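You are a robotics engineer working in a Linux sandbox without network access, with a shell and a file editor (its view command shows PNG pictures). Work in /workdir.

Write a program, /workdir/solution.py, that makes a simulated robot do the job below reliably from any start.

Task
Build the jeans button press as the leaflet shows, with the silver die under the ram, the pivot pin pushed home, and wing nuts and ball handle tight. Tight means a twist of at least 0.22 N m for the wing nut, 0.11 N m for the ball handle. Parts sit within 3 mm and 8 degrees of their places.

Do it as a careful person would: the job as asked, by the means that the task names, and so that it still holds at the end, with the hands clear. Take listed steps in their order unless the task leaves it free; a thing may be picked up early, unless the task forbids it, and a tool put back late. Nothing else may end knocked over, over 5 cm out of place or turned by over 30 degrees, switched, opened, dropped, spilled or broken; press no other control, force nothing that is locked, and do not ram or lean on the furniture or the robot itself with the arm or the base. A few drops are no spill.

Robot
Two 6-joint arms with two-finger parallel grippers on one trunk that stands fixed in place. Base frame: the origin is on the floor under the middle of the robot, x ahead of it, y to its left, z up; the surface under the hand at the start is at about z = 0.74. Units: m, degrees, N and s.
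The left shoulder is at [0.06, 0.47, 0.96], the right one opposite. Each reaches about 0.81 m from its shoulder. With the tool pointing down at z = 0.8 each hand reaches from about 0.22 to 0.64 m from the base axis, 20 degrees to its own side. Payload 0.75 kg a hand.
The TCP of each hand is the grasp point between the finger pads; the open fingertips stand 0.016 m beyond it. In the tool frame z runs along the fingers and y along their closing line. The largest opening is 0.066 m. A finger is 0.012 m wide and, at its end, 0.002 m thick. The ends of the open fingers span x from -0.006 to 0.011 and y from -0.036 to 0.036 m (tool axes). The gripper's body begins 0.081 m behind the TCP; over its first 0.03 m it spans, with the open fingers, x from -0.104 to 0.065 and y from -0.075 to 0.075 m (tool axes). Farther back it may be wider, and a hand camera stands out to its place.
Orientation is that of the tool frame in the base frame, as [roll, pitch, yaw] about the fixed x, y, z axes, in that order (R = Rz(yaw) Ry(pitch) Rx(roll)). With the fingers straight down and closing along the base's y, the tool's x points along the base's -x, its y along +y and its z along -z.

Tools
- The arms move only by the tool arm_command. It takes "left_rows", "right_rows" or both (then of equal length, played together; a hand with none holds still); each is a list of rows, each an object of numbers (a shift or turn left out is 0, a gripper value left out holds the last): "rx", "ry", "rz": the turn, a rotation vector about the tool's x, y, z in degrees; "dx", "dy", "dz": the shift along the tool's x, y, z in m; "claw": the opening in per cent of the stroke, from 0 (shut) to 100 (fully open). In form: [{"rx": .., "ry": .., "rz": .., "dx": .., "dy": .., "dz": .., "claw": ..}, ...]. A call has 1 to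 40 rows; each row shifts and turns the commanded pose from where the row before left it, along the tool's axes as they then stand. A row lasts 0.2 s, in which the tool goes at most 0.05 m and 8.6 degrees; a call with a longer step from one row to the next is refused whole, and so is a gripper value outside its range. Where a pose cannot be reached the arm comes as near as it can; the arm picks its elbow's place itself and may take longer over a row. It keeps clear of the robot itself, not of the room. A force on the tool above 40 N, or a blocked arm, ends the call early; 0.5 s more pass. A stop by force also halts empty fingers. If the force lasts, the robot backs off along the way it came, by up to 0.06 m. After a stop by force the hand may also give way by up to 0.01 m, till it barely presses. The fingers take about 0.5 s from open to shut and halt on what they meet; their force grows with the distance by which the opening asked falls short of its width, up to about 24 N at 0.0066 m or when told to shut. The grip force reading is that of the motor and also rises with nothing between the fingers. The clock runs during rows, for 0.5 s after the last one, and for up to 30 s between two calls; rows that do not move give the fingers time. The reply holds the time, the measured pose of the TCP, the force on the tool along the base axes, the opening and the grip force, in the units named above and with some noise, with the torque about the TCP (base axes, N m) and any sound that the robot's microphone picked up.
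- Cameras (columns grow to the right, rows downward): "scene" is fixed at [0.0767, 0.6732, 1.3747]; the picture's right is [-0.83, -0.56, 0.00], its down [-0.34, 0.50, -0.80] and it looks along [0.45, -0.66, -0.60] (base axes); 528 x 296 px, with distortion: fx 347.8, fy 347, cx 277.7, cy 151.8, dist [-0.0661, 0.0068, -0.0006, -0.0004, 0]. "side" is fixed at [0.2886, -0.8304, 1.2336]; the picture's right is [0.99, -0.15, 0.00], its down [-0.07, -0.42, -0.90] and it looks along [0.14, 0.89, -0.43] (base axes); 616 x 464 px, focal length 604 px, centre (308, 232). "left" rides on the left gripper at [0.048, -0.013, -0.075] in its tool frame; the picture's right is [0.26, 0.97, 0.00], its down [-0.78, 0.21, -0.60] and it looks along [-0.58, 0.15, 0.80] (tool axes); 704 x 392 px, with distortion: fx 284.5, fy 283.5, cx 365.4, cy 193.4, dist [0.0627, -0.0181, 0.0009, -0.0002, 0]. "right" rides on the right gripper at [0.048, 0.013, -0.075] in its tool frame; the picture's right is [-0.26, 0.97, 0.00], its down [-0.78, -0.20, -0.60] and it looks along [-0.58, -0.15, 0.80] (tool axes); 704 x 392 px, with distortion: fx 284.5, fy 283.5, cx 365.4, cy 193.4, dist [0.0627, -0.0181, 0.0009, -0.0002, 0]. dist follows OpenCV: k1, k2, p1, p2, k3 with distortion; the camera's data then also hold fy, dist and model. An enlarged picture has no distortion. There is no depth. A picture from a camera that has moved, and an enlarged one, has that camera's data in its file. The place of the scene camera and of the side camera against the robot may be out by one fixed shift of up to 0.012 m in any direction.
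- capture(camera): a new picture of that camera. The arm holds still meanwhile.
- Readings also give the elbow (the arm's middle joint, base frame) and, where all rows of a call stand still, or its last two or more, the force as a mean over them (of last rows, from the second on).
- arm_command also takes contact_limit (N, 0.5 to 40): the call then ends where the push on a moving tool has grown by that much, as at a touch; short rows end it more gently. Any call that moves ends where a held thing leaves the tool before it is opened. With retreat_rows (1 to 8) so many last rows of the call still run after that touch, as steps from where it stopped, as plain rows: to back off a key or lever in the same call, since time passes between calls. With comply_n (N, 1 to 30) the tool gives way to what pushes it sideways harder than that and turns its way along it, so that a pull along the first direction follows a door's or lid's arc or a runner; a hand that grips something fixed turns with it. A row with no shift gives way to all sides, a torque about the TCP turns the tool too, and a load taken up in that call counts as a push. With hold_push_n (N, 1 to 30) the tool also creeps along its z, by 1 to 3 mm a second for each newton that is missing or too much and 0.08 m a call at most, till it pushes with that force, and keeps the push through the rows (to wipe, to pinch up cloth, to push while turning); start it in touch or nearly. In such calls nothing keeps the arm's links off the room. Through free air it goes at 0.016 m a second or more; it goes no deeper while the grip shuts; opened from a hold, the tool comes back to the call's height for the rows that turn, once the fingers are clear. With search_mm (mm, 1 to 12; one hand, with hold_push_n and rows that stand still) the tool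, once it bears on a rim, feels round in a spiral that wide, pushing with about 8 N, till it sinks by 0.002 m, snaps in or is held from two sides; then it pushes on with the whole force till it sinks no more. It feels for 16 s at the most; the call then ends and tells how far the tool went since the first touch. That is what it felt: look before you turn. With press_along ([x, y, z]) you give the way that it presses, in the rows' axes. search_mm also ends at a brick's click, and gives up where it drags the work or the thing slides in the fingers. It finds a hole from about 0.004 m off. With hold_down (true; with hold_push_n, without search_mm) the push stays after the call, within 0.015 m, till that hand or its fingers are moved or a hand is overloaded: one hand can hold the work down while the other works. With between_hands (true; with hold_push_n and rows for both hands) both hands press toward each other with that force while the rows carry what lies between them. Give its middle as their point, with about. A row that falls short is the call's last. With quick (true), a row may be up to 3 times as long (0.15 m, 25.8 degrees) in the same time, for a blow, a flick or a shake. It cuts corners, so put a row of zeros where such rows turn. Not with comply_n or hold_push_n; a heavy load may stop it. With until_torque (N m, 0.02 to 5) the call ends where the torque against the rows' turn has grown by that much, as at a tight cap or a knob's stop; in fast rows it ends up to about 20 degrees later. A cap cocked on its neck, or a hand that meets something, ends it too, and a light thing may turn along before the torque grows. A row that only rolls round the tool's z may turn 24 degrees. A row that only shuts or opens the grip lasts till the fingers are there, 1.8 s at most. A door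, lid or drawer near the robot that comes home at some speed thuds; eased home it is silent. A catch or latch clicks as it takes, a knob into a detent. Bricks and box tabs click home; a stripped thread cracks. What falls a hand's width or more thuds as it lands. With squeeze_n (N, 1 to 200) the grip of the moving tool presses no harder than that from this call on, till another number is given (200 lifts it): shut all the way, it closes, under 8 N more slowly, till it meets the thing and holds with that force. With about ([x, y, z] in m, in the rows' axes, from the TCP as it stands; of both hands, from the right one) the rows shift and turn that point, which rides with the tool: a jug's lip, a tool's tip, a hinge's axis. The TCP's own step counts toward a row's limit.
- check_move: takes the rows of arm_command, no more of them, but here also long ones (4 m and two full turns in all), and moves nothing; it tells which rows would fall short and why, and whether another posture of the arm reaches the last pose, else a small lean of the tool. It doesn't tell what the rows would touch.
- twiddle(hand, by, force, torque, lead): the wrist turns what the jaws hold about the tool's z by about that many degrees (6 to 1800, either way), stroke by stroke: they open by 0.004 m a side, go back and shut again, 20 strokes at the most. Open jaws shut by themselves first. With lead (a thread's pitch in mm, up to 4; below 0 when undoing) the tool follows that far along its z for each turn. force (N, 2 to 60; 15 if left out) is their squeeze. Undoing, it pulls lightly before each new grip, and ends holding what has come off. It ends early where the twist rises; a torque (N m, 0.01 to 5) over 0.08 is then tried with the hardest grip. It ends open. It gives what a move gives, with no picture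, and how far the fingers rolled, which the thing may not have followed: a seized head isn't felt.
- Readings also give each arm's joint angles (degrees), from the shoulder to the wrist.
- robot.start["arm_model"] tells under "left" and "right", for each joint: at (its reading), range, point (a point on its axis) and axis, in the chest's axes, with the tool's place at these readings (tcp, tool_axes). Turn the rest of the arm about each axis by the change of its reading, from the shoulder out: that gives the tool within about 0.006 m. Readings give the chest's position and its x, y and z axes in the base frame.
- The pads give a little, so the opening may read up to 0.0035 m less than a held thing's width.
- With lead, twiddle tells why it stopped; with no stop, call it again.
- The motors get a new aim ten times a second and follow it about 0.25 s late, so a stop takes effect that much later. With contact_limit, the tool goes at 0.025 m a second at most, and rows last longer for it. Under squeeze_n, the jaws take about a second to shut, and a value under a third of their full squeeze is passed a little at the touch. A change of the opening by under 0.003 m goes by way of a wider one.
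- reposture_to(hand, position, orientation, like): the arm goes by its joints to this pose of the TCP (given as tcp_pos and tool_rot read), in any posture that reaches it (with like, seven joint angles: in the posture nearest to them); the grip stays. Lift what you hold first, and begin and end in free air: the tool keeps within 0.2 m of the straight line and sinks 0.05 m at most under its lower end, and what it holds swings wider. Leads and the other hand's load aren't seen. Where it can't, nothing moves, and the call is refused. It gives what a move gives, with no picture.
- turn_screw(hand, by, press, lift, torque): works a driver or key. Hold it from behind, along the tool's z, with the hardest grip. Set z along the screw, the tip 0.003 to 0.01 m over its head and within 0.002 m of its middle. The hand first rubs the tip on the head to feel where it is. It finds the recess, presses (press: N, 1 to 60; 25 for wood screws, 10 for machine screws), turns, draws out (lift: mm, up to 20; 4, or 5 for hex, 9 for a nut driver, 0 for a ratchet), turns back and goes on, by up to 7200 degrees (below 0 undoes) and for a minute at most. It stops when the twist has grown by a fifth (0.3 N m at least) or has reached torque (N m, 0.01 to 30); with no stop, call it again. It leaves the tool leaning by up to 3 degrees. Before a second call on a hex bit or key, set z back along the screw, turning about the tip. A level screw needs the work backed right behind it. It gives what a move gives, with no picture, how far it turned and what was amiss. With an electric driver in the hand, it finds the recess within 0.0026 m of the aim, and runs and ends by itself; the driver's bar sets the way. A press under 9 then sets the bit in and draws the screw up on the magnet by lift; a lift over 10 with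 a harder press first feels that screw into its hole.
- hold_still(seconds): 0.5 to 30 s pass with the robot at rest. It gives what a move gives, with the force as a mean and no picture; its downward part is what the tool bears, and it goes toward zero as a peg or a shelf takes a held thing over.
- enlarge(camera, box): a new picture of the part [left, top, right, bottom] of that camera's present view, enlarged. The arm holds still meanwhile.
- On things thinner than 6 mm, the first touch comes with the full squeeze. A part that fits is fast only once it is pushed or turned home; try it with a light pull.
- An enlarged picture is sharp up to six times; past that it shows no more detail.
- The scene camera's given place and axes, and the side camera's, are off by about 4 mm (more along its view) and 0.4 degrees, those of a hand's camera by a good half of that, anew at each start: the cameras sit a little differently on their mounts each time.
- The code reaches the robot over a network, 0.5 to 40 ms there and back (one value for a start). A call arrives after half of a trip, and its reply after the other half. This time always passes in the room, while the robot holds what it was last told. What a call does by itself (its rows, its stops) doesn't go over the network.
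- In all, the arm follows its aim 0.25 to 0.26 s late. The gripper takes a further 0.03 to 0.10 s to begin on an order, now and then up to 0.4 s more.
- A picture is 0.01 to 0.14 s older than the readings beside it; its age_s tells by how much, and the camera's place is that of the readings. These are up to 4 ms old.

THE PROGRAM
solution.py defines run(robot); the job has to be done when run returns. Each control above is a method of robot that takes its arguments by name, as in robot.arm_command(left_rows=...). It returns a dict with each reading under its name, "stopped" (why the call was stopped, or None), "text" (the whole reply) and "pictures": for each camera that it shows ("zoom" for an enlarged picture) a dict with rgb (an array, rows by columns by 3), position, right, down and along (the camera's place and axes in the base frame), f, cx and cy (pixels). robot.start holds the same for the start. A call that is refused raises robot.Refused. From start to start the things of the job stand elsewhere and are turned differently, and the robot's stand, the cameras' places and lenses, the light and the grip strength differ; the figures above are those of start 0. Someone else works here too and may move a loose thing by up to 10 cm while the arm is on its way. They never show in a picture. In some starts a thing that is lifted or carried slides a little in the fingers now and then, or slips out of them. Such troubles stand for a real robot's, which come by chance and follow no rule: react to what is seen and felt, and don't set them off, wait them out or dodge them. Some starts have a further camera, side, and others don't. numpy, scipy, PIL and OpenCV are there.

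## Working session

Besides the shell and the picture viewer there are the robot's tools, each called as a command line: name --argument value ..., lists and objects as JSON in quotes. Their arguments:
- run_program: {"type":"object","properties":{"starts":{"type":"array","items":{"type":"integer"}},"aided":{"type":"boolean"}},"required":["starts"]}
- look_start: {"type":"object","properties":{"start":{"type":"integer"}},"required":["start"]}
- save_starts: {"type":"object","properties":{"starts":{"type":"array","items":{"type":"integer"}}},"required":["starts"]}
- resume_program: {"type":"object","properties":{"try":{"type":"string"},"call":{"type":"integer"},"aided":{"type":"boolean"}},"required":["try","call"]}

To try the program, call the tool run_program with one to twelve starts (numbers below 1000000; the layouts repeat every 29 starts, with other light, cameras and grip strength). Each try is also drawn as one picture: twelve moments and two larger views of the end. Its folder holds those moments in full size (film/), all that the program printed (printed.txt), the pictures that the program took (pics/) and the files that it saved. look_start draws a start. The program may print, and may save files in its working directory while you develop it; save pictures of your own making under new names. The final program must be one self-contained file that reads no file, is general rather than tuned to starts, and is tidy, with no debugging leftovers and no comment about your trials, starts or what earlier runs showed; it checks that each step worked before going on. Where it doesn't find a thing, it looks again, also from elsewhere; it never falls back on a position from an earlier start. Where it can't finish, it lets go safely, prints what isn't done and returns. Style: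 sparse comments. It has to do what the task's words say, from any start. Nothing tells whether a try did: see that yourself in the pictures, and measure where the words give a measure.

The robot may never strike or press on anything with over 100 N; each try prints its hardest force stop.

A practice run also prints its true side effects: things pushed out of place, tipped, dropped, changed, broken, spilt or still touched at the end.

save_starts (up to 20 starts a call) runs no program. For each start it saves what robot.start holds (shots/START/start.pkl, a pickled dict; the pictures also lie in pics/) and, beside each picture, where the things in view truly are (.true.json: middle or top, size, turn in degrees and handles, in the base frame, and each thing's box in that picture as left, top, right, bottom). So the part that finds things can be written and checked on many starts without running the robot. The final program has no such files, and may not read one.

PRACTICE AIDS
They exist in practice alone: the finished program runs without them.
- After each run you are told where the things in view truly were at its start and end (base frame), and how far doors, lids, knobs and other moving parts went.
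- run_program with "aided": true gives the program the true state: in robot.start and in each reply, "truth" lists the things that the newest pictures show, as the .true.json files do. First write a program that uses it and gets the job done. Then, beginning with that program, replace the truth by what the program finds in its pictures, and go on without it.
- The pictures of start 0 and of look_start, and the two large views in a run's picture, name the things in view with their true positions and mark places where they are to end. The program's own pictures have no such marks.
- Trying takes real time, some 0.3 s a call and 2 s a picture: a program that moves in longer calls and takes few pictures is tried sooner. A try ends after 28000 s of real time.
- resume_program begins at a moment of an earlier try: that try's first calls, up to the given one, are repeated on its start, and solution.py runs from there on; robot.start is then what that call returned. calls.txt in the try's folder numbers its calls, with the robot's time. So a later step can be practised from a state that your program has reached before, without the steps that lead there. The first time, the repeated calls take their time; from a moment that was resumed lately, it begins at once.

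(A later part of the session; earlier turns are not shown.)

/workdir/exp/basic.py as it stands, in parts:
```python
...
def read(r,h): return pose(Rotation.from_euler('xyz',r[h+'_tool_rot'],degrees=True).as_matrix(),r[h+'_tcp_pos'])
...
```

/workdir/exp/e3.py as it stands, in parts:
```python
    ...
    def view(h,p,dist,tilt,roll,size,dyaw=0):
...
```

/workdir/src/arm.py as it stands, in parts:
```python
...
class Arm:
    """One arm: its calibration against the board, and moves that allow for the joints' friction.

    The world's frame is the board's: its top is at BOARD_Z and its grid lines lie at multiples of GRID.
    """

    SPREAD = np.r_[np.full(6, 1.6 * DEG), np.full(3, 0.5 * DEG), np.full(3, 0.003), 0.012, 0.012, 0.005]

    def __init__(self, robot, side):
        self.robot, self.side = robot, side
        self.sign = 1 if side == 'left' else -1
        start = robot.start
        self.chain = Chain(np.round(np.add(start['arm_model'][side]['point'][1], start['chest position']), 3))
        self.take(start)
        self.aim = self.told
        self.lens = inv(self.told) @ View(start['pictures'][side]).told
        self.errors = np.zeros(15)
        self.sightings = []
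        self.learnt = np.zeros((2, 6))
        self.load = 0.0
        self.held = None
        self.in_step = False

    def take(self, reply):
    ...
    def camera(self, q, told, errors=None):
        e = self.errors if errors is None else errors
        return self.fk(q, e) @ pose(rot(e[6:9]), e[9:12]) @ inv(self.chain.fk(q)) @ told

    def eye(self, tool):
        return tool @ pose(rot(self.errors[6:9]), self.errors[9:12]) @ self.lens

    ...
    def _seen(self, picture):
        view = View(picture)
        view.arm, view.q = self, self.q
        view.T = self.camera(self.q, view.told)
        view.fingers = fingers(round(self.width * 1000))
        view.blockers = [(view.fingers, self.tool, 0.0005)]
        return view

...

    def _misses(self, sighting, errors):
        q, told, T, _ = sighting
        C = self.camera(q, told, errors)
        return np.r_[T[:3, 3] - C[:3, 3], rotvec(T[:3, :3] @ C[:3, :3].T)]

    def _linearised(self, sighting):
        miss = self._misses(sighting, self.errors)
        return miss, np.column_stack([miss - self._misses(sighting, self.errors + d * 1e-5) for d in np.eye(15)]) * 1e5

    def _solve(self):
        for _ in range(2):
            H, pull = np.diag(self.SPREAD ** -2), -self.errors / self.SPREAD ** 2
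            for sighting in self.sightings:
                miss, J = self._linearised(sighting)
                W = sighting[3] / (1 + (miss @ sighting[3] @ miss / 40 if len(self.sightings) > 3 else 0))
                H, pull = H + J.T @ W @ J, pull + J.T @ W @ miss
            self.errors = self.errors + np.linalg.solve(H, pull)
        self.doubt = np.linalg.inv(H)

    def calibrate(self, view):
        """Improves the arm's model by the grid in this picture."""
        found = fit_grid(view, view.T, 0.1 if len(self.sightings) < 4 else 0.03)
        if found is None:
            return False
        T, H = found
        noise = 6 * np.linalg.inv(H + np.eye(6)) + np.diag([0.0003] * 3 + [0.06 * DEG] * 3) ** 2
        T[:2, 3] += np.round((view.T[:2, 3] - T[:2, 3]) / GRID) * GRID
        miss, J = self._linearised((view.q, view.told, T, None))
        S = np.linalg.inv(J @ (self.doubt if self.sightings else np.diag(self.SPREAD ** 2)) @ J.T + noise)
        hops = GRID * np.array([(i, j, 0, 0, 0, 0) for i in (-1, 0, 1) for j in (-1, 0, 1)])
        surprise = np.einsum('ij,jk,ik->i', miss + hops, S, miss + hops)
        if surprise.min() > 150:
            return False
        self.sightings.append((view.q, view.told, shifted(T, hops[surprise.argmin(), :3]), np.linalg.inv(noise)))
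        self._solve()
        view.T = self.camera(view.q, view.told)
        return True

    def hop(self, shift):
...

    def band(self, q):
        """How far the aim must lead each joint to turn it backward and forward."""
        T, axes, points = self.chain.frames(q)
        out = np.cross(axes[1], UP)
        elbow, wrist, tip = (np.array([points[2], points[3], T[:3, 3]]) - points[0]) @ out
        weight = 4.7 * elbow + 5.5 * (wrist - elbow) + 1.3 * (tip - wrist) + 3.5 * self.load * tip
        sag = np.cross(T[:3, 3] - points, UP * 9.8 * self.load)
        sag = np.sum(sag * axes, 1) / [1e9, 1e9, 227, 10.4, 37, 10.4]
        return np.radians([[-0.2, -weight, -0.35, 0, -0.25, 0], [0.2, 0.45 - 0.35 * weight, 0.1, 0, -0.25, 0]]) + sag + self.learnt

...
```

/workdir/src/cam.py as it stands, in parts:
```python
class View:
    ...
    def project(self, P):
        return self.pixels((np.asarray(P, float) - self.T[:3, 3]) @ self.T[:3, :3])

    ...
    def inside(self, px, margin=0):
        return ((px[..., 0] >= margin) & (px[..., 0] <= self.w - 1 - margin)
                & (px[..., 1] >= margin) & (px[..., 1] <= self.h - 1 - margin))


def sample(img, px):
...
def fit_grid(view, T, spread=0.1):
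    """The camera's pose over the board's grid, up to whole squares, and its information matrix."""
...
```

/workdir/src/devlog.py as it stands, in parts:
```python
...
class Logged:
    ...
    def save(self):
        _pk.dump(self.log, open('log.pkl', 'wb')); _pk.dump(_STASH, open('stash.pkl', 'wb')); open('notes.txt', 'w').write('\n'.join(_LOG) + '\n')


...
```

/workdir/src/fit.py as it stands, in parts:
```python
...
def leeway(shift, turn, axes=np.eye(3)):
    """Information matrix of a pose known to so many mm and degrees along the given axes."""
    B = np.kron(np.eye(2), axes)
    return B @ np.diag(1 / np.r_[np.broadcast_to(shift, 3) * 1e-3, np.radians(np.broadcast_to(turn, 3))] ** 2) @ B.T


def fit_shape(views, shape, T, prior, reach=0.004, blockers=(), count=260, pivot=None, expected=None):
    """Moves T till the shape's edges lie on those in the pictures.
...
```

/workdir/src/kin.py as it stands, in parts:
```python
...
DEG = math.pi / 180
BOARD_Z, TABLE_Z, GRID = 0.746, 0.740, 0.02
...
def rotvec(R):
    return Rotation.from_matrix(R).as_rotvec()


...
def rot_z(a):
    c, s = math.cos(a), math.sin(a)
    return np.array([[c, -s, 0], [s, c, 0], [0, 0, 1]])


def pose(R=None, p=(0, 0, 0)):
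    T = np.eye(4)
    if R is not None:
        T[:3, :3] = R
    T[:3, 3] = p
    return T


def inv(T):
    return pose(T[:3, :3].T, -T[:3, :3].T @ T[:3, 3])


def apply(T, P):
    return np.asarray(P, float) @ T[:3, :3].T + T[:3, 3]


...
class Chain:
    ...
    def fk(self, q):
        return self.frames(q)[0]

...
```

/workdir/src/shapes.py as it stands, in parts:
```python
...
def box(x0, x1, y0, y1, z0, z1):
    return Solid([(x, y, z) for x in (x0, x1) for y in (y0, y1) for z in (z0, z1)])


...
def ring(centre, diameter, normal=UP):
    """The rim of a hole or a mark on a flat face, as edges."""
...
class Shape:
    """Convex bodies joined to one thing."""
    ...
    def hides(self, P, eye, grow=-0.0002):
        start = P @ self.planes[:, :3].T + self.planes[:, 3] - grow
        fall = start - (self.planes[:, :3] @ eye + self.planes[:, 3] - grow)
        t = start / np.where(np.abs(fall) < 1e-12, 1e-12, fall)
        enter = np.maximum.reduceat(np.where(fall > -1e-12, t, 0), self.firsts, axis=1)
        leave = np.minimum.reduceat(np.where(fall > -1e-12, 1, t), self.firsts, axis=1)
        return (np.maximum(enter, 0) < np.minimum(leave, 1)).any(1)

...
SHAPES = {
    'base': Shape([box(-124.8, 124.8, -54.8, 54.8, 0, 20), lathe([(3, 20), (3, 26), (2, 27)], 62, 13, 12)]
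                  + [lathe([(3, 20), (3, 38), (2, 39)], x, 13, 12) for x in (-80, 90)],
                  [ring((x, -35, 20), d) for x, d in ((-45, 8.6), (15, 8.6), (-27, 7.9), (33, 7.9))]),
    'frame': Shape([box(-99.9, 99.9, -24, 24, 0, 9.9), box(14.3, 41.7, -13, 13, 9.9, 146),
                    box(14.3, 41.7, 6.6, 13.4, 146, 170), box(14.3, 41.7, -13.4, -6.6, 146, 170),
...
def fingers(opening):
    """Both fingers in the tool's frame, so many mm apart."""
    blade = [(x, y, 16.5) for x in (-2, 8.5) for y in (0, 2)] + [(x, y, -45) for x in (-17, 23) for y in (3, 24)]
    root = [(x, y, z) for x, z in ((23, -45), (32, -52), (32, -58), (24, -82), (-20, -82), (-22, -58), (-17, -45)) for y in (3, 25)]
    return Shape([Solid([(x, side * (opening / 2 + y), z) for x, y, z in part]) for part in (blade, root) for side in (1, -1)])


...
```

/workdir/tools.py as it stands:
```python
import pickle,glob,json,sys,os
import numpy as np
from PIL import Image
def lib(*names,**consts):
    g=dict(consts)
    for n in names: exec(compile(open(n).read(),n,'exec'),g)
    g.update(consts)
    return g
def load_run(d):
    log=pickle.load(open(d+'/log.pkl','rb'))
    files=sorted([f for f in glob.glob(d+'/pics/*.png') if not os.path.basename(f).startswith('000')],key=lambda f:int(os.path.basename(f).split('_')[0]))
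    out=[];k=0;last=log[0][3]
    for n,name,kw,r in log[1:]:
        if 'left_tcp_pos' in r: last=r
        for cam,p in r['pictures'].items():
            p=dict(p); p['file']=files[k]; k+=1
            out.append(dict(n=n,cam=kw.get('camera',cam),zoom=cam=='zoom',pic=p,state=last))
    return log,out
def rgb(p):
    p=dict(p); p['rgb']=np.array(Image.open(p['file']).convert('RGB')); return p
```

View /workdir/tmp/a.png

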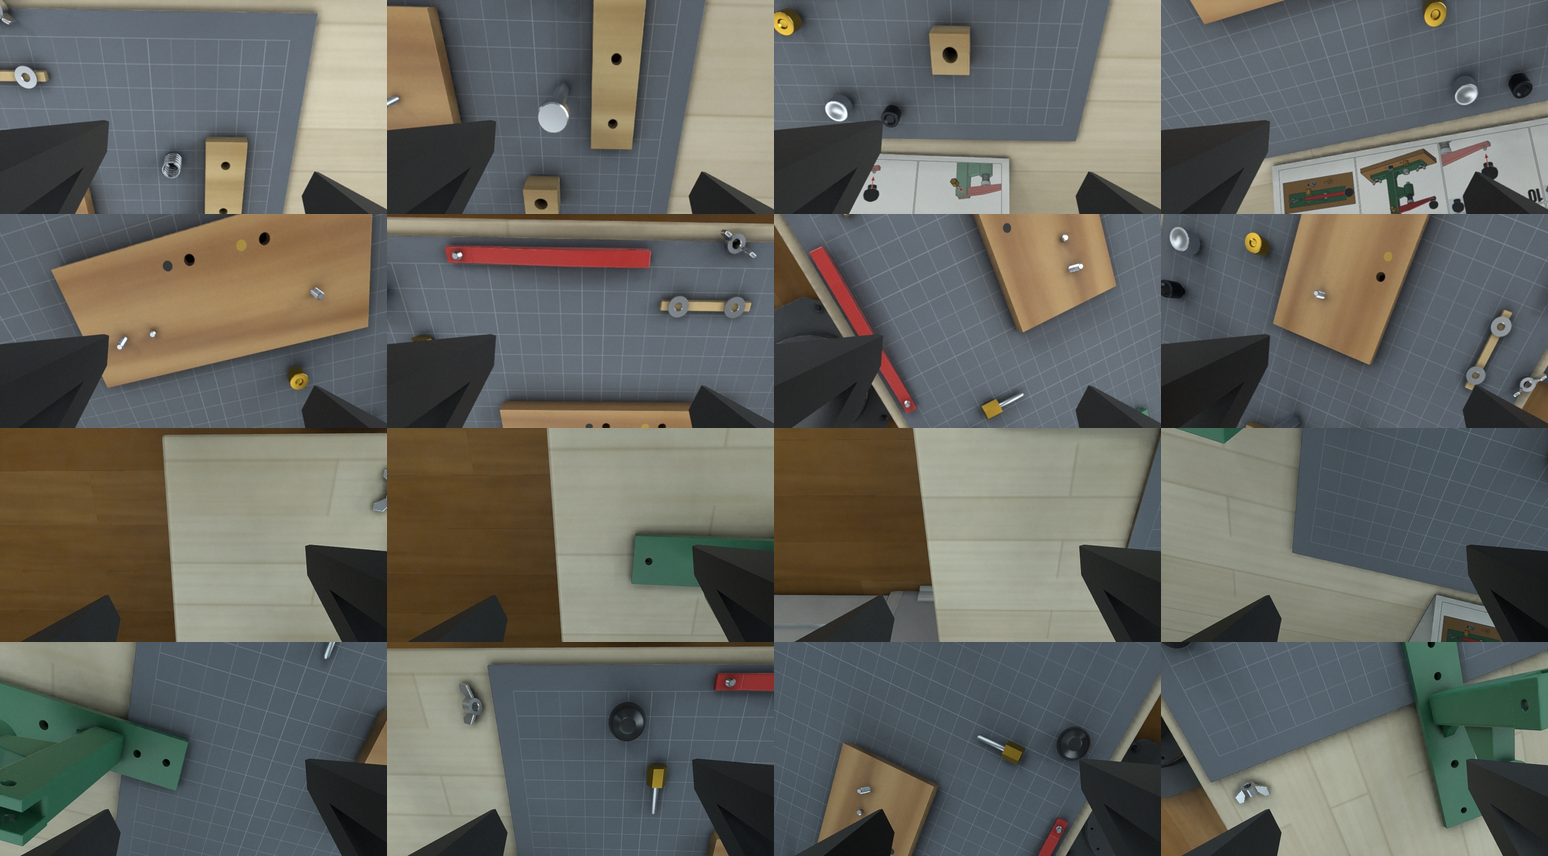

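```bash
cd /workdir && cat >> tools.py <<'EOF'

class Fake:
    def __init__(self,start): self.start=start
def survey_views(g,d,upto=10**9):
    """arms and views of a run, with q of each picture"""
    log,out=load_run(d)
    start=dict(log[0][3]); start['pictures']={k:rgb(dict(p,file=f'{d}/pics/000_{k}.png')) for k,p in start['pictures'].items()}
    arms={s:g['Arm'](Fake(start),s) for s in ('left','right')}
    views=[]
    for o in out:
        if o['cam'] not in arms or o['n']>upto: continue
        a=arms[o['cam']]; a.take(o['state']); v=a._seen(rgb(o['pic'])); v.zoomed=o['zoom']; v.n=o['n']; views.append(v)
    truth={}
    for e in log:
        for t in e[3].get('truth',[]): truth.setdefault((t['name'],tuple(t['centre'])),t)
    return arms,views,list(truth.values()),start
EOF
cat > c1.py <<'EOF'
from tools import *
import time
g=lib('src/kin.py','src/cam.py','src/shapes.py','src/fit.py','src/arm.py'); globals().update(g)
for d in sorted(glob.glob('runs/009_*'))[:4]:
    arms,views,truth,start=survey_views(g,d)
    print(d)
    for v in views:
        t=time.time(); f=fit_grid(v,v.T,0.1)
        if f is None: print('  ',v.arm.side,v.n,v.zoomed,'none'); continue
        T,H=f; dd=(T[:3,3]-v.T[:3,3]); dd[:2]=(dd[:2]+.01)%.02-.01
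        print('  ',v.arm.side,v.n,v.zoomed,np.round(dd*1000,1),np.round(np.degrees(rotvec(T[:3,:3]@v.T[:3,:3].T)),2),np.round(np.sqrt(np.diag(np.linalg.inv(H)))*1000,2),round(time.time()-t,2))
EOF
python c1.py
```

```text
runs/009_start12
   left 6 False [-6.9 -8.2  0. ] [ 2.84 -0.21 -3.36] [0.4  0.41 0.32 1.25 1.34 0.39] 0.03
   left 7 True [-6.5 -7.2  0.5] [ 2.66 -0.15 -3.4 ] [0.21 0.25 0.11 0.77 0.69 0.21] 0.04
   left 9 False [-6.9 -9.8  0.6] [ 2.75  0.23 -3.12] [0.69 0.5  0.41 1.45 2.3  0.63] 0.03
   left 10 True [-6.8 -9.2  1.1] [ 2.68  0.24 -3.16] [0.2  0.23 0.1  0.68 0.65 0.2 ] 0.04
   left 12 False [-6.3  7.3  1.5] [ 3.25  0.31 -2.37] [0.93 0.57 0.45 1.46 2.83 0.55] 0.03
   left 13 True [-7.1  6.7  1.6] [ 3.35  0.16 -2.34] [0.41 0.33 0.15 0.91 1.23 0.29] 0.03
   left 15 False [-8.   8.6 -0.3] [ 3.06 -1.27 -2.2 ] [0.78 0.39 0.37 1.05 2.44 0.45] 0.03
   left 16 True [-8.5  9.3 -0.7] [ 2.98 -1.36 -2.23] [0.23 0.18 0.13 0.47 0.72 0.25] 0.04
   left 18 False [-8.9  8.9 -2.1] [ 2.62 -1.34 -2.37] [0.37 0.3  0.15 0.7  1.21 0.3 ] 0.03
   left 19 True [-9.7 -9.8 -2.9] [ 2.42 -1.55 -2.44] [0.17 0.21 0.08 0.54 0.54 0.23] 0.03
   left 21 False [-7.8 -8.8 -3.2] [ 2.22 -1.87 -3.08] [0.25 0.22 0.16 0.58 0.87 0.24] 0.04
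   left 22 True [-7.9 -8.  -3.1] [ 2.1  -1.92 -3.12] [0.18 0.12 0.08 0.36 0.61 0.14] 0.04
   left 24 False [8.6 2.7 2.2] [ 2.41 -1.91 -2.17] [0.31 0.6  0.24 1.68 0.88 0.32] 0.03
   left 25 True [8.8 2.5 2.5] [ 2.42 -1.86 -2.18] [0.12 0.19 0.07 0.53 0.36 0.1 ] 0.05
   left 28 False [ 4.7  8.3 -5. ] [ 3.26 -1.46 -3.16] [0.42 0.5  0.23 1.4  1.18 0.4 ] 0.03
   left 29 True [ 4.6  8.7 -5.1] [ 3.2  -1.48 -3.16] [0.12 0.18 0.08 0.52 0.34 0.11] 0.05
   right 32 False none
   right 33 True none
   right 35 False none
   right 36 True none
   right 38 False [ 5.5 -4.   1.4] [-0.25 -0.48 -4.21] [1.56 1.36 1.56 3.26 4.25 1.96] 0.03
   right 39 True none
   right 41 False [10.  -7.4  2.9] [ 0.73  0.58 -4.08] [0.87 0.7  0.66 2.03 2.86 0.9 ] 0.03
   right 42 True [ 9.1 -7.5  2.3] [ 0.76  0.4  -4.09] [0.25 0.25 0.18 0.68 0.81 0.31] 0.04
   right 44 False [-9.3 -7.6  2.9] [-0.35  0.27 -4.19] [0.31 0.32 0.23 1.01 0.99 0.36] 0.05
   right 45 True [-9.4 -8.3  3.1] [-0.21  0.24 -4.15] [0.17 0.18 0.09 0.54 0.55 0.17] 0.04
   right 47 False [-8.9 -8.2  3.2] [-0.23  0.22 -4.09] [0.25 0.34 0.24 0.97 0.81 0.36] 0.04
   right 48 True [ 9.9 -8.1  2.8] [-0.24 -0.03 -4.08] [0.2  0.24 0.1  0.7  0.64 0.21] 0.04
   right 50 False [ 7.4 -9.8  3. ] [ 1.14 -0.5  -4.1 ] [0.26 0.39 0.21 1.07 0.71 0.33] 0.04
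   right 51 True [ 7.4 -9.6  3.3] [ 1.11 -0.47 -4.09] [0.1  0.16 0.07 0.46 0.29 0.1 ] 0.06
   right 54 False [8.5 4.8 0.1] [ 1.58  0.75 -3.76] [0.61 0.89 0.25 2.5  1.64 0.78] 0.03
   right 55 True [-8.5 -9.3  1.8] [ 0.52  1.21 -3.75] [0.39 0.63 0.15 1.85 1.07 0.22] 0.04
runs/009_start13
   left 6 False none
   left 7 True none
   left 9 False none
   left 10 True none
   left 12 False none
   left 13 True none
   left 15 False [6.6 3.1 1.1] [-3.92  0.62  0.24] [0.92 0.7  0.76 1.93 3.17 0.83] 0.04
   left 16 True [10.   3.5  2.3] [-3.98  1.21  0.21] [0.24 0.22 0.16 0.6  0.77 0.29] 0.04
   left 18 False [-9.7  5.   2.8] [-4.08  1.59  0.32] [0.58 0.43 0.39 1.27 1.93 0.59] 0.04
   left 19 True [-9.6  5.3  3. ] [-4.19  1.62  0.34] [0.23 0.22 0.11 0.66 0.76 0.2 ] 0.04
   left 21 False [8.9 0.  4.2] [-3.46  2.44  1.32] [0.34 0.34 0.28 0.92 1.14 0.39] 0.04
   left 22 True [ 8.6 -0.4  4. ] [-3.42  2.35  1.34] [0.27 0.23 0.11 0.67 0.87 0.21] 0.04
   left 24 False [ 8.1 -0.6 -5.1] [-2.69  3.31  0.12] [0.27 0.44 0.26 1.25 0.73 0.44] 0.04
   left 25 True [ 8.6 -1.8 -4.5] [-2.51  3.4   0.1 ] [0.22 0.31 0.1  0.89 0.63 0.17] 0.05
   left 28 False none
   left 29 True [6.9 7.5 3.9] [-4.16  0.92  1.7 ] [0.26 0.55 0.14 1.57 0.7  0.16] 0.04
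   right 32 False [ 6.7 -2.4 -0.5] [ 1.24 -0.2   2.87] [0.4  0.41 0.38 1.2  1.36 0.52] 0.04
   right 33 True [ 6.  -2.4 -0.7] [ 1.27 -0.36  2.86] [0.23 0.25 0.15 0.78 0.79 0.23] 0.04
   right 35 False [ 7.7 -3.3  0. ] [ 1.33 -0.12  2.91] [0.61 0.48 0.44 1.52 2.08 0.6 ] 0.04
   right 36 True [ 7.2 -3.7 -0. ] [ 1.4  -0.24  2.93] [0.28 0.3  0.12 0.92 0.92 0.23] 0.04
   right 38 False [6.6 0.9 5. ] [-0.06 -0.05  2.83] [1.17 0.96 1.03 2.53 3.58 1.21] 0.04
   right 39 True [ 5.6 -2.4 -1.2] [ 0.69 -0.57  3.1 ] [0.57 0.33 0.31 0.93 1.71 0.44] 0.03
   right 41 False [ 8.2 -2.8 -1.4] [0.14 0.01 3.1 ] [0.65 0.51 0.44 1.35 2.16 0.62] 0.04
   right 42 True [ 7.1 -2.2 -2.2] [ 0.11 -0.22  3.1 ] [0.23 0.19 0.14 0.49 0.76 0.24] 0.04
   right 44 False [ 7.6 -3.  -0.2] [1.16 0.12 3.12] [0.41 0.37 0.18 0.91 1.29 0.37] 0.04
   right 45 True [ 6.7 -3.  -0.5] [ 1.18 -0.06  3.12] [0.2  0.18 0.1  0.49 0.64 0.19] 0.04
   right 47 False [ 7.2 -2.   0.3] [1.04 0.31 2.92] [0.32 0.32 0.2  0.75 1.07 0.34] 0.04
   right 48 True [ 6.6 -1.8  0. ] [1.   0.17 2.91] [0.25 0.15 0.11 0.44 0.84 0.16] 0.04
   right 50 False [-9.8 -2.7 -1.4] [-0.24  1.04  3.02] [0.36 0.74 0.33 2.   0.93 0.55] 0.04
   right 51 True [-9.8 -1.4 -1. ] [-0.42  1.06  3.01] [0.15 0.23 0.08 0.63 0.42 0.13] 0.05
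   right 54 False [ 8.7 -0.5  1.5] [ 0.   -0.71  2.6 ] [0.49 0.9  0.26 2.47 1.31 0.48] 0.04
   right 55 True [ 7.9 -0.2  1.2] [-0.05 -0.84  2.58] [0.13 0.22 0.06 0.61 0.37 0.11] 0.05
runs/009_start15
   left 6 False [6.9 6.4 0.3] [ 0.6  -0.03  1.07] [0.3  0.32 0.27 0.92 1.04 0.35] 0.04
   left 7 True [6.9 6.7 0.5] [ 0.54 -0.03  1.05] [0.2  0.21 0.1  0.65 0.66 0.2 ] 0.03
   left 9 False [7.9 8.  0.6] [0.27 0.13 1.02] [0.6  0.72 0.38 2.17 2.01 0.63] 0.03
   left 10 True [7.6 7.9 0.9] [0.31 0.09 1.04] [0.19 0.24 0.1  0.72 0.64 0.2 ] 0.03
   left 12 False [ 6.9  6.1 -0.1] [ 0.42 -0.04  1.15] [0.96 0.47 0.43 1.18 2.91 0.49] 0.03
   left 13 True [7.3 5.  0.5] [0.59 0.03 1.21] [0.34 0.23 0.14 0.6  1.02 0.23] 0.03
   left 15 False [ 5.9  7.4 -1.3] [ 0.15 -0.13  1.09] [0.6  0.3  0.31 0.75 1.93 0.39] 0.04
   left 16 True [ 5.2  8.2 -2.1] [ 0.02 -0.31  1.05] [0.19 0.14 0.11 0.37 0.61 0.19] 0.04
   left 18 False [ 5.7  7.1 -1.3] [ 0.47 -0.25  1.12] [0.27 0.21 0.12 0.52 0.84 0.22] 0.04
   left 19 True [ 4.9  8.2 -1.8] [ 0.31 -0.45  1.08] [0.17 0.14 0.07 0.38 0.52 0.17] 0.03
   left 21 False [ 6.2  6.9 -1.9] [ 0.4  -0.29  1.09] [0.21 0.21 0.17 0.56 0.72 0.24] 0.04
   left 22 True [ 5.6  7.7 -2.1] [ 0.28 -0.43  1.04] [0.21 0.13 0.09 0.36 0.7  0.15] 0.04
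   left 24 False [ 6.1 -9.3 -1.3] [ 0.03 -0.79  0.92] [0.3  0.62 0.27 1.74 0.88 0.35] 0.03
   left 25 True [ 6.4 -9.6 -1. ] [ 0.05 -0.72  0.92] [0.13 0.19 0.07 0.53 0.37 0.1 ] 0.05
   left 28 False [ 9.9  7.6 -0. ] [-0.1  -0.04  0.91] [0.38 0.47 0.18 1.27 1.05 0.35] 0.03
   left 29 True [ 9.4  8.4 -0. ] [-0.23 -0.1   0.89] [0.11 0.21 0.06 0.58 0.32 0.1 ] 0.04
   right 32 False [ 9.9 -9.3  8.8] [-2.25  2.37 -0.42] [1.61 1.32 1.43 3.41 4.11 2.54] 0.02
   right 33 True none
   right 35 False [ 9.2 -8.7  7.9] [-1.78  2.42 -0.53] [1.41 0.94 1.12 2.64 3.8  2.02] 0.02
   right 36 True none
   right 38 False [ 9.4 -9.3  6.6] [-1.56  2.61 -0.78] [1.46 1.06 1.24 2.78 3.96 1.62] 0.03
   right 39 True none
   right 41 False [9.9 6.7 4.1] [-2.21  2.03 -0.97] [0.77 0.59 0.6  1.76 2.48 0.75] 0.03
   right 42 True [8.9 6.3 3.7] [-2.12  1.84 -0.97] [0.25 0.26 0.17 0.72 0.79 0.3 ] 0.03
   right 44 False [-8.7  6.5  6.1] [-2.58  1.71 -0.69] [0.28 0.32 0.22 1.02 0.87 0.32] 0.04
   right 45 True [-9.   5.3  6.1] [-2.35  1.64 -0.67] [0.18 0.21 0.09 0.67 0.57 0.16] 0.04
   right 47 False [-7.5  5.1  4.5] [-2.87  1.09 -0.43] [0.24 0.37 0.24 1.06 0.79 0.39] 0.04
   right 48 True [-8.5  5.   4.3] [-2.84  0.89 -0.42] [0.19 0.24 0.11 0.71 0.65 0.22] 0.04
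   right 50 False [-5.6  3.9  6.6] [-2.46  0.4  -1.52] [0.25 0.34 0.18 0.9  0.68 0.26] 0.04
   right 51 True [-5.6  4.1  6.8] [-2.48  0.42 -1.51] [0.11 0.15 0.06 0.41 0.32 0.09] 0.05
   right 54 False [-5.5 -2.9  0.5] [-3.41  2.37 -0.29] [0.73 0.93 0.3  2.64 2.07 1.1 ] 0.03
   right 55 True [-5.  -5.   0.4] [-3.06  2.44 -0.29] [0.54 1.01 0.15 2.97 1.54 0.27] 0.03
runs/009_start17
   left 6 False [-5.9 -0.6  4.3] [-3.36 -0.6   0.16] [0.99 0.64 0.8  1.79 2.36 1.33] 0.03
   left 7 True [-5.4 -2.2  6.3] [-2.97 -0.56  0.09] [ 5.84  1.57  2.71  6.43 14.35  8.27] 0.02
   left 9 False [-3.8  1.5  4.8] [-3.13 -0.65 -0.09] [1.58 0.9  1.18 2.55 4.24 1.95] 0.03
   left 10 True [-5.7 -5.  10. ] [-1.78 -1.   -0.17] [1.56 1.54 0.56 3.71 4.38 1.78] 0.02
   left 12 False [-5.4  3.2  5. ] [-3.02 -0.59 -0.67] [2.74 0.92 1.74 2.56 8.66 1.48] 0.03
   left 13 True [-6.9  4.7  2.9] [-3.32 -0.93 -0.74] [1.58 0.8  1.01 2.16 4.63 1.46] 0.02
   left 15 False [-6.7  0.8  6.4] [-2.86  0.3  -0.79] [1.3  0.75 0.79 2.14 4.15 0.8 ] 0.03
   left 16 True [-7.8  0.7  6.1] [-2.85  0.11 -0.76] [0.38 0.29 0.21 0.8  1.17 0.35] 0.04
   left 18 False [-6.1  1.5  6.4] [-3.38  0.58 -0.68] [0.57 0.45 0.33 1.39 1.8  0.49] 0.03
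   left 19 True [-5.5  2.1  6.9] [-3.47  0.68 -0.69] [0.21 0.19 0.1  0.55 0.66 0.19] 0.04
   left 21 False [-6.7 -1.7  8.6] [-3.15  1.27 -0.11] [0.29 0.29 0.21 0.83 0.93 0.3 ] 0.04
   left 22 True [-6.7 -3.3  9.1] [-2.89  1.27 -0.08] [0.18 0.19 0.07 0.55 0.58 0.16] 0.04
   left 24 False [-4.6  3.3  2.9] [-2.52  2.32 -1.01] [0.33 0.34 0.19 0.93 0.9  0.31] 0.04
   left 25 True [-4.1  2.8  3.2] [-2.52  2.36 -1.03] [0.16 0.2  0.06 0.56 0.44 0.11] 0.05
   left 28 False [-2.5  2.7 10.1] [-2.88  0.08  0.17] [0.62 1.02 0.25 2.86 1.55 0.47] 0.03
   left 29 True [-2.2  3.4 10.2] [-2.96  0.15  0.14] [0.26 0.63 0.14 1.77 0.68 0.16] 0.04
   right 32 False [-4.7 -3.4  2.8] [ 0.36 -0.45  4.25] [0.27 0.32 0.23 0.98 0.86 0.33] 0.05
   right 33 True [-5.3 -3.4  2.9] [ 0.37 -0.58  4.27] [0.17 0.19 0.09 0.6  0.56 0.16] 0.06
   right 35 False [-3.4 -3.6  3.4] [ 0.31 -0.24  4.26] [0.65 0.62 0.4  1.91 2.17 0.6 ] 0.05
   right 36 True [-4.3 -4.   3.1] [ 0.39 -0.44  4.28] [0.17 0.2  0.1  0.61 0.55 0.16] 0.06
   right 38 False [-3.9 -3.1  3. ] [-0.42 -0.24  4.33] [1.21 0.66 0.54 1.92 3.64 0.61] 0.04
   right 39 True [-6.8 -2.7  2.1] [-0.48 -0.78  4.29] [0.65 0.34 0.21 0.95 1.96 0.32] 0.04
   right 41 False [-3.9 -3.5  2. ] [-0.84 -0.64  4.24] [0.68 0.48 0.43 1.35 2.18 0.6 ] 0.04
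   right 42 True [-5.6 -1.3  1.9] [-1.18 -0.91  4.08] [0.3  0.22 0.15 0.6  0.95 0.29] 0.04
   right 44 False [-3.5 -2.9  2.6] [ 0.3  -0.28  4.31] [0.35 0.24 0.14 0.6  1.1  0.27] 0.04
   right 45 True [-4.4 -2.5  2.1] [ 0.25 -0.48  4.27] [0.19 0.16 0.1  0.43 0.61 0.19] 0.04
   right 47 False [-4.7 -2.4  2.5] [ 0.34 -0.18  4.25] [0.22 0.17 0.1  0.42 0.71 0.19] 0.04
   right 48 True [-5.2 -1.8  2.1] [ 0.23 -0.3   4.24] [0.18 0.12 0.06 0.36 0.59 0.12] 0.04
   right 50 False [0.5 1.3 3.4] [-0.97  0.63  4.23] [0.28 0.37 0.15 0.98 0.72 0.28] 0.04
   right 51 True [0.  1.6 3.3] [-1.01  0.58  4.23] [0.12 0.15 0.06 0.41 0.32 0.09] 0.05
   right 54 False [-6.   3.5  3.8] [-1.08 -1.2   3.93] [0.39 0.43 0.13 1.18 1.02 0.28] 0.04
   right 55 True [-6.2  3.3  3.9] [-1.08 -1.22  3.93] [0.13 0.18 0.05 0.49 0.34 0.09] 0.05
```

```bash
cd /workdir && python - <<'EOF'
s=open('src/arm.py').read()
a=s.index('    def _misses(self'); b=s.index('    def band(self')
new='''    def _misses(self, sighting, errors):
        q, told, T, _ = sighting
        C = self.camera(q, told, errors)
        return np.r_[T[:3, 3] - C[:3, 3], rotvec(T[:3, :3] @ C[:3, :3].T)]

    def _solve(self, rounds, blur=0.0):
        """Fits the arm's errors to the sightings; blur is the further doubt about their place along the board."""
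        slopes = [np.column_stack([self._misses(s, self.errors) - self._misses(s, self.errors + d * 1e-5) for d in np.eye(15)]) * 1e5
                  for s in self.sightings]
        for gate in rounds:
            H, pull = np.diag(self.SPREAD ** -2), -self.errors / self.SPREAD ** 2
            for sighting, J in zip(self.sightings, slopes):
                miss = self._misses(sighting, self.errors)
                miss[:2] = (miss[:2] + GRID / 2) % GRID - GRID / 2
                W = np.linalg.inv(sighting[3] + np.diag([blur ** 2] * 2 + [0] * 4))
                W = W / (1 + miss @ W @ miss / gate)
                H, pull = H + J.T @ W @ J, pull + J.T @ W @ miss
            self.errors = self.errors + np.linalg.solve(H, pull)

    def sight(self, view):
        """Notes where the board's grid puts the camera of this picture."""
        found = fit_grid(view, view.T, 0.03 if self.calibrated else 0.1)
        if found is not None:
            noise = 6 * np.linalg.inv(found[1] + np.eye(6)) + np.diag([0.0003] * 3 + [0.06 * DEG] * 3) ** 2
            self.sightings.append((view.q, view.told, found[0], noise))
        return found is not None

    def calibrate(self):
        if not self.calibrated:
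            self._solve((1e5, 1e3, 100, 30), blur=1.0)
            phases = [np.exp(2j * np.pi / GRID * self._misses(s, self.errors)[:2]) for s in self.sightings]
            self.errors[12:14] += np.angle(np.sum(phases, 0)) * GRID / (2 * np.pi)
            self._solve((30, 30), blur=0.003)
            self._solve((100, 30, 30))
            self.calibrated = True
        self._solve((30, 30))

'''
s=s[:a]+new+s[b:]
s=s.replace("        self.sightings = []\n","        self.sightings = []\n        self.calibrated = False\n")
s=s.replace("np.full(3, 0.003), 0.012, 0.012, 0.005]","np.full(3, 0.003), 0.1, 0.1, 0.005]")
open('src/arm.py','w').write(s)
EOF
cat > c1.py <<'EOF'
from tools import *
import time
g=lib('src/kin.py','src/cam.py','src/shapes.py','src/fit.py','src/arm.py'); globals().update(g)
np.set_printoptions(precision=1,suppress=True,linewidth=200)
for d in sorted(glob.glob('runs/009_*')):
    arms,views,truth,start=survey_views(g,d)
    print(d)
    t=time.time()
    for v in views: v.arm.sight(v)
    base=[x for x in truth if x['name']=='press base'][0]
    for a in arms.values():
        a.calibrate()
        M=np.array([a._misses(s,a.errors) for s in a.sightings]); M[:,:2]=(M[:,:2]+.01)%.02-.01
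        chi=np.array([m@np.linalg.inv(s[3])@m for m,s in zip(M,a.sightings)])
        vs=[v for v in views if v.arm is a]
        for v in vs: v.T=a.camera(v.q,v.told)
        best=None
        for i in (-1,0,1):
          for j in (-1,0,1):
            c=np.array(base['centre']); c[0]=round((c[0]+.003+.01)/.02)*.02-.013+i*.02; c[1]=round(c[1]/.02)*.02+j*.02; c[2]=BOARD_Z
            r=fit_shape([v for v in vs if v.zoomed],SHAPES['base'],pose(rot_z(-np.pi/2),c),leeway([5,5,3],[.1,.1,3]),0.003,count=150)
            if best is None or r[1]>best[0][1]: best=(r,c)
        (T,share,n),c=best
        print('  ',a.side,len(M),'chi',np.median(chi).round(1),chi.max().round(1),'dq',np.degrees(a.errors[:6]),'cam',np.degrees(a.errors[6:9]),a.errors[9:12]*1e3,'shift',(a.errors[12:]-(c-base['centre'])*[1,1,0])*1e3,'base',(T[:3,3]-c)*1e3,round(share,2),n)
EOF
time python c1.py
```

```text
runs/009_start12
   left 16 chi 4.1 30.0 dq [-0.9  0.2  0.1  2.8  0.5  1.6] cam [ 0.  -0.1  0.2] [-2.6  1.5 -0.6] shift [ 2.7 -2.3  0.3] base [-0.1  0.1  1. ] 0.67 358
   right 11 chi 4.8 15.6 dq [-0.  -0.1 -0.2 -0.1  0.6  3.7] cam [-0.1 -0.   0.4] [-0.6 -1.9 -1.5] shift [ 1.4  1.4 -0.7] base [ 0.3 -0.5 -0. ] 0.56 148
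runs/009_start13
   left 9 chi 3.0 9.4 dq [ 1.4  0.2 -0.6 -4.1 -0.9  0.7] cam [ 0.  -0.1  0.1] [-2.   1.9 -0. ] shift [-5.3  2.1 -0.2] base [0.3 0.2 0.3] 0.71 143
   right 16 chi 3.0 16.2 dq [-0.2 -0.   0.2  0.7 -0.6 -3. ] cam [-0.1 -0.1 -0.3] [ 1.6  2.2 -1.8] shift [ 0.2 -1.  -1.3] base [-0.1  0.2  0.8] 0.69 354
runs/009_start15
   left 16 chi 5.4 28.1 dq [-0.1  0.2  0.1  0.4 -0.3 -1.1] cam [ 0.   0.1 -0.1] [ 1.8 -1.4 -1.2] shift [ 0.1 -0.4 -0. ] base [ 0.1 -0.1  0.6] 0.69 374
   right 13 chi 1.8 13.7 dq [ 0.3  0.2  0.1 -0.7  2.7  0.8] cam [ 0.  -0.1  0.1] [ 2.9  0.  -4.1] shift [10.3 -0.3  1.3] base [0.7 0.2 0.2] 0.56 122
runs/009_start17
   left 16 chi 9.4 27.4 dq [ 1.  -0.1 -0.5 -2.8 -1.   1.4] cam [-0.1 -0.1  0.1] [ 1.3 -1.9 -2.9] shift [-7.3  0.8  0.3] base [-0.2  1.3  0.8] 0.74 135
   right 16 chi 2.5 15.8 dq [-0.   0.2 -0.   0.  -0.5 -3.9] cam [ 0.1 -0.1 -0.4] [ 1.9  0.8 -1.9] shift [-2.2  0.3  2.6] base [0.  0.3 0.6] 0.81 335
runs/009_start19
   left 15 chi 3.0 7.8 dq [ 0.4  0.5 -1.1 -0.9 -0.9 -1.7] cam [-0.1 -0.1 -0.2] [-0.3  2.5  0.4] shift [-8.2 -0.  -0.9] base [ 0.2  0.3 -0.3] 0.77 195
   right 16 chi 6.4 7606.2 dq [-0.5 -0.3  0.1  1.5 -1.7  2.9] cam [-0.2  0.2  0.3] [ 0.1  0.5 -3.5] shift [-5.8 -1.5 -1.3] base [ 0.5 -0.3 -0.6] 0.71 232
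runs/009_start2
   left 16 chi 4.1 13.4 dq [-1.3  0.8 -1.4  3.7 -1.4 -0.7] cam [ 0.2 -0.4 -0.1] [-0.7 -1.   1.9] shift [-11.   -1.5  -1.6] base [-0.5  0.2  1.2] 0.73 307
   right 13 chi 4.1 25.7 dq [-0.6 -0.1 -0.1  1.7  1.7 -0.5] cam [ 0.  -0.1 -0. ] [ 1.4 -1.3 -1.9] shift [ 5.6 -0.7  0.1] base [-0.  -0.1  0.3] 0.72 255
runs/009_start3
   left 16 chi 4.0 16.8 dq [ 0.2 -0.2  0.5 -0.9  0.6 -0.4] cam [ 0.2 -0.2 -0. ] [-1.6  0.7  3.5] shift [ 5.4  1.2 -0.1] base [0.1 0.  0.6] 0.73 419
   right 13 chi 3.5 28871.3 dq [ 0.9  0.   0.5 -2.9  1.1  1.7] cam [-0.   0.1  0.2] [-0.8 -0.5  1.1] shift [6.6 3.2 2.5] base [0.9 0.7 0.3] 0.59 118
runs/009_start5
   left 11 chi 1.5 36.5 dq [ 0.4 -0.   0.2 -1.  -2.  -0.2] cam [ 0.   0.2 -0. ] [-2.1  0.7  1.9] shift [-6.4  0.3  1.7] base [0.6 0.1 0.6] 0.78 135
   right 16 chi 2.3 13.0 dq [-0.9 -0.  -0.2  2.8  0.4  2.2] cam [-0.3 -0.   0.2] [-2.2 -0.2 -0.5] shift [-0.2 -3.   0.8] base [-0.   0.2  0.3] 0.79 365
runs/009_start6
   left 13 chi 2.7 12.5 dq [-0.9  0.4 -0.4  3.3  0.3  2.1] cam [ 0.2 -0.2  0.2] [-1.8 -2.   0. ] shift [-0.5 -3.1  1.2] base [-0.2  0.5  1.1] 0.7 270
   right 13 chi 5.2 17.7 dq [ 0.6 -0.1  0.8 -1.4  0.2 -1.6] cam [-0.2 -0.1 -0.2] [ 2.4  0.9 -0.7] shift [5.6 0.4 1.1] base [0.2 0.3 1.1] 0.69 242
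runs/009_start7
   left 16 chi 3.2 15.3 dq [-0.   0.1 -0.  -0.1  0.1  0.6] cam [ 0.2 -0.2  0.1] [-1.4  1.6  1.2] shift [1.  0.7 1.5] base [0.2 0.3 0.4] 0.83 296
   right 14 chi 1.5 7198.1 dq [ 0.2 -0.1  0.1 -0.8  0.3 -1.3] cam [-0.  -0.  -0.1] [ 1.5 -0.1 -0.2] shift [2.1 1.2 0.7] base [ 0.3 -0.1  0.6] 0.71 167
runs/009_start8
   left 16 chi 1.6 12.7 dq [-0.1  0.1 -0.3  0.2  0.2 -0.3] cam [-0.1 -0.  -0. ] [ 1.1 -1.8 -1. ] shift [-0.1 -0.1  1.2] base [0.1 0.4 0.6] 0.79 296
   right 16 chi 1.8 11.0 dq [ 0.4  0.1 -0.1 -1.5 -0.7  3.5] cam [-0.3  0.1  0.3] [ 3.  -0.7 -3.7] shift [-3.3  1.1 -0.4] base [0.4 0.3 0.5] 0.69 244
runs/009_start9
   left 11 chi 1.6 13.5 dq [-0.4  0.1 -0.1  1.6  0.1 -0. ] cam [-0.  0. -0.] [-2.8  1.3 -0.5] shift [-0.5 -2.6  1.5] base [0.1 0.2 0.6] 0.74 201
   right 16 chi 3.9 11.9 dq [ 0.2  0.1 -0.6 -0.5 -0.  -1. ] cam [-0.1 -0.1 -0.1] [ 4.2 -0.9 -1.1] shift [-2.9  0.2  0.5] base [ 0.2 -0.2 -0.1] 0.8 278
real	0m30.766s
user	0m45.262s
sys	0m0.324s
```

```bash
cd /workdir && cat > c2.py <<'EOF'
from tools import *
import time
g=lib('src/kin.py','src/cam.py','src/shapes.py','src/fit.py','src/arm.py'); globals().update(g)
# cache calibrated survey views in the truth frame (cells fixed by the base)
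out={}
for d in sorted(glob.glob('runs/009_*')):
    arms,views,truth,start=survey_views(g,d)
    for v in views: v.arm.sight(v)
    base=[x for x in truth if x['name']=='press base'][0]
    cw=np.array(base['centre']); cw[0]=round((cw[0]+.003+.01)/.02)*.02-.013; cw[1]=round(cw[1]/.02)*.02; cw[2]=BOARD_Z
    E={}
    for a in arms.values():
        a.calibrate()
        vs=[v for v in views if v.arm is a]
        for v in vs: v.T=a.camera(v.q,v.told)
        best=max(((fit_shape([v for v in vs if v.zoomed],SHAPES['base'],pose(rot_z(-np.pi/2),cw+[i*.02,j*.02,0]),leeway([5,5,3],[.1,.1,3]),0.003,count=150)[1],i,j) for i in (-1,0,1) for j in (-1,0,1)))
        a.errors[12:14]-=np.array(best[1:])*.02
        E[a.side]=a.errors.copy()
    off=(cw-base['centre'])*[1,1,0]
    out[int(d.split('start')[1])]=dict(errors=E,off=off,base=cw)
pickle.dump(out,open('tmp/cal9.pkl','wb'))
EOF
python c2.py; cat >> tools.py <<'EOF'

def calibrated(g,s):
    c=pickle.load(open('tmp/cal9.pkl','rb'))[s]
    arms,views,truth,start=survey_views(g,f'runs/009_start{s}')
    for a in arms.values(): a.errors=c['errors'][a.side].copy(); a.calibrated=True
    for v in views:
        v.T=v.arm.camera(v.q,v.told); v.blockers=[(v.fingers,v.arm.fk(v.q),0.0005)]
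    seen=[]
    for t in truth:
        t=dict(t); t['centre']=np.array(t['centre'])+c['off']
        if not any(u['name']==t['name'] and np.linalg.norm(u['centre']-t['centre'])<.01 for u in seen): seen.append(t)
    return arms,views,seen,c['base'],start
EOF
cat > c3.py <<'EOF'
from tools import *
g=lib('src/kin.py','src/cam.py','src/shapes.py','src/fit.py','src/arm.py'); globals().update(g)
ims=[]
for s in (2,3,7,9,13,15):
    arms,views,truth,base,start=calibrated(g,s)
    xs=base[0]+np.arange(-100,200)*1e-3; ys=base[1]+np.arange(100,380)*1e-3
    P=np.stack([*np.meshgrid(xs,ys,indexing='ij'),np.full((len(xs),len(ys)),BOARD_Z+.015)],-1)
    best=np.zeros(P.shape[:2]); img=np.zeros(P.shape,np.uint8)
    for v in views:
        if v.arm.side!='left': continue
        px=v.project(P); d=P-v.T[:3,3]; r=np.linalg.norm(d,axis=2)
        ok=v.inside(px,2)&(d@v.T[:3,2]>.05)
        back=inv(v.blockers[0][1]); ok&=~v.fingers.hides(apply(back,P.reshape(-1,3)),apply(back,v.T[:3,3]),0.002).reshape(ok.shape)
        w=ok*v.f[0]*(-d[...,2]/r)**4/r
        m=w>best; img[m]=sample(v.rgb,px)[m]; best=np.maximum(best,w)
    img=cv2.resize(img,None,fx=1.7,fy=1.7)
    for k in range(0,300,50): cv2.putText(img,str(k-100),(0,int(k*1.7)+4),0,.4,(255,255,0)); cv2.putText(img,str(k+100),(int(k*1.7),20),0,.4,(255,255,0))
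    ims.append(img)
Image.fromarray(np.vstack([np.hstack(ims[:3]),np.hstack(ims[3:])])).save('tmp/a.png')
print([t for t in truth if 'nut' in t['name'] or 'ram' in t['name']])
EOF
python c3.py
```

```text
[{'name': 'press frame', 'centre': array([ 0.522, -0.265,  0.829]), 'size': [0.2, 0.048, 0.17], 'yaw': 88.0, 'tilt': 2, 'foot_top_z': [0.74, 0.919]}, {'name': 'press ram', 'centre': array([0.493, 0.343, 0.789]), 'size': [0.022, 0.022, 0.086], 'yaw': 24.0, 'tilt': 0, 'foot_top_z': [0.746, 0.832]}, {'name': 'wing nut', 'centre': array([ 0.311, -0.242,  0.746]), 'size': [0.034, 0.014, 0.018], 'yaw': 175.0, 'tilt': 121, 'foot_top_z': [0.735, 0.757]}, {'name': 'wing nut', 'centre': array([0.281, 0.204, 0.755]), 'size': [0.034, 0.014, 0.018], 'yaw': 59.0, 'tilt': 0, 'foot_top_z': [0.746, 0.764]}]
```

View /workdir/tmp/a.png

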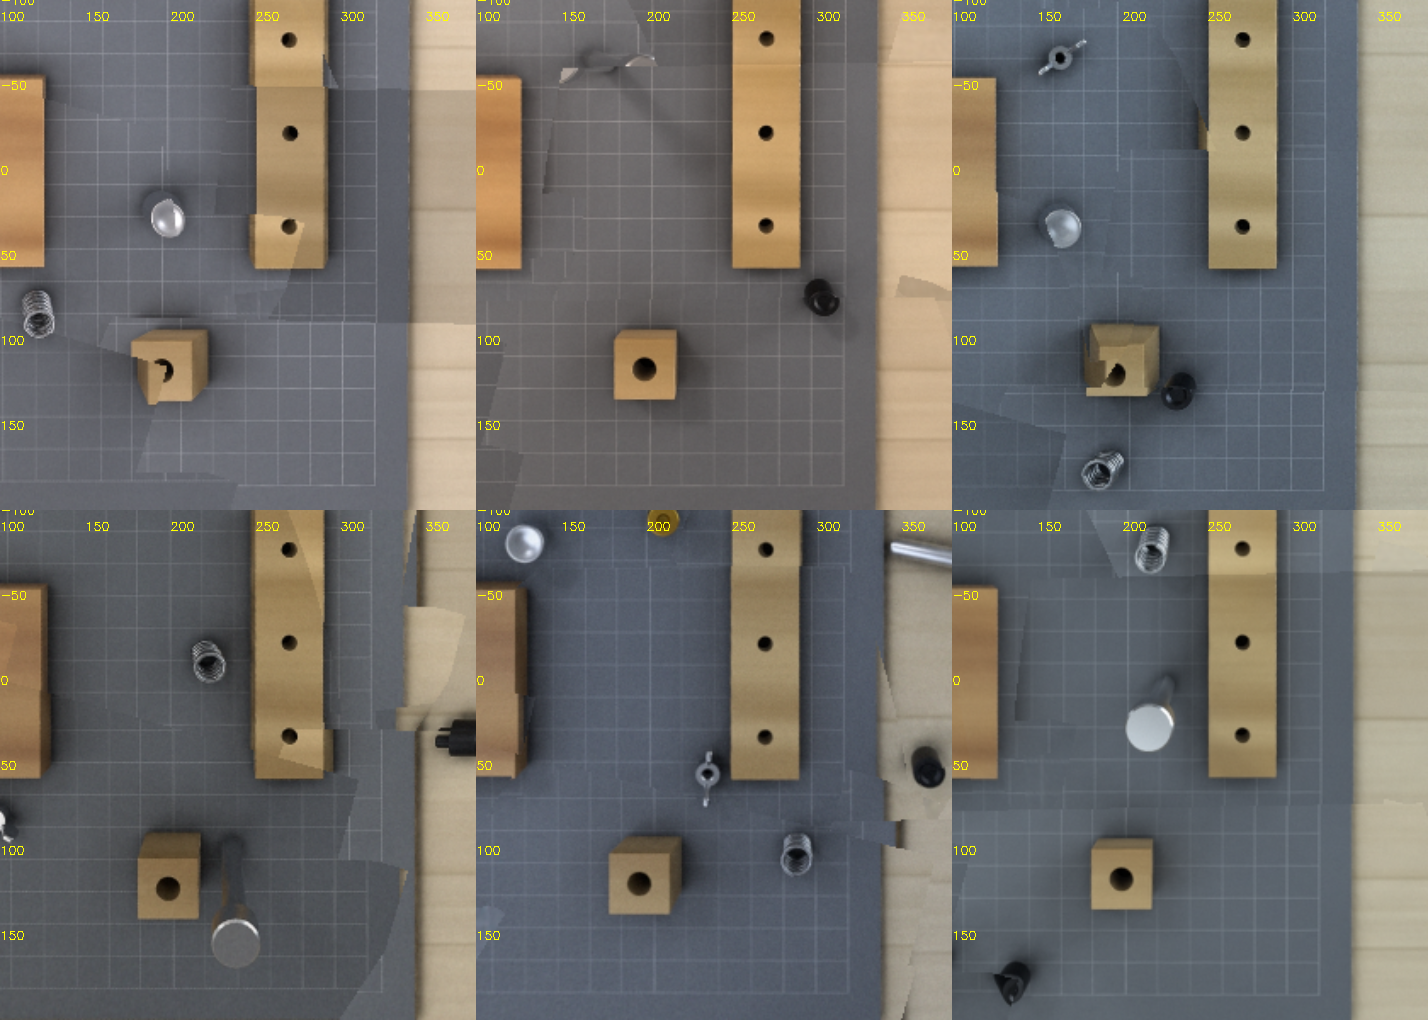

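```bash
cd /workdir && cat > c4.py <<'EOF'
from tools import *
g=lib('src/kin.py','src/cam.py','src/shapes.py','src/fit.py','src/arm.py'); globals().update(g)
np.set_printoptions(precision=1,suppress=True,linewidth=200)
for s in (2,3,7,15):
    arms,views,truth,base,start=calibrated(g,s)
    vs=[v for v in views if v.arm.side=='left']
    c=base+[.003,0,0]
    for name,p,mk,opts in (('rack',(-.026,.27),lambda w,h:Shape([box(-80,80,-w,w,0,h)],[ring((x,0,h),8.6) for x in (-55,0,55)]),[(w,h) for w in (19,20,21) for h in (12,14,16)]),
                       ('block',(.107,.2),lambda w,h:Shape([box(-w,w,-w,w,0,h)],[ring((0,0,h),13)]),[(w,h) for w in (16,17,18) for h in (26,30,34,38)]),
                       ('strip',(-.16,.07),lambda w,h:Shape([box(-w,w,-4,4,0,h)]),[(w,h) for w in (37,39,40) for h in (6,8)])):
        R=[(fit_shape(vs,mk(*o),pose(rot_z(np.pi/2) if name=='strip' else None,c+[*p,0]),leeway([4,4,.3],[.1,.1,1]),.003,count=120),o) for o in opts]
        (T,sh,n),o=max(R,key=lambda r:r[0][1])
        print(s,name,o,(T[:3,3]-c)*1e3,round(sh,2),n)
EOF
python c4.py
```

```text
2 rack (20, 14) [-24.9 270.    0.2] 0.88 656
2 block (17, 30) [110.4 200.2  -0.4] 0.78 991
2 strip (40, 6) [-159.5   70.2    0.7] 0.53 702
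3 rack (20, 14) [-24.9 270.4  -0.2] 0.91 629
3 block (17, 30) [110.  200.3  -0.2] 0.84 659
3 strip (40, 6) [-159.8   70.3    0.5] 0.52 664
7 rack (20, 14) [-24.7 270.4  -0.1] 0.92 582
7 block (17, 30) [110.1 200.2   0.1] 0.84 656
7 strip (40, 6) [-160.    70.3    0.3] 0.55 616
15 rack (20, 14) [-25.  270.5  -0.3] 0.84 597
15 block (17, 30) [109.9 200.4  -0.5] 0.8 728
15 strip (40, 6) [-159.7   70.3    0.6] 0.47 651
```

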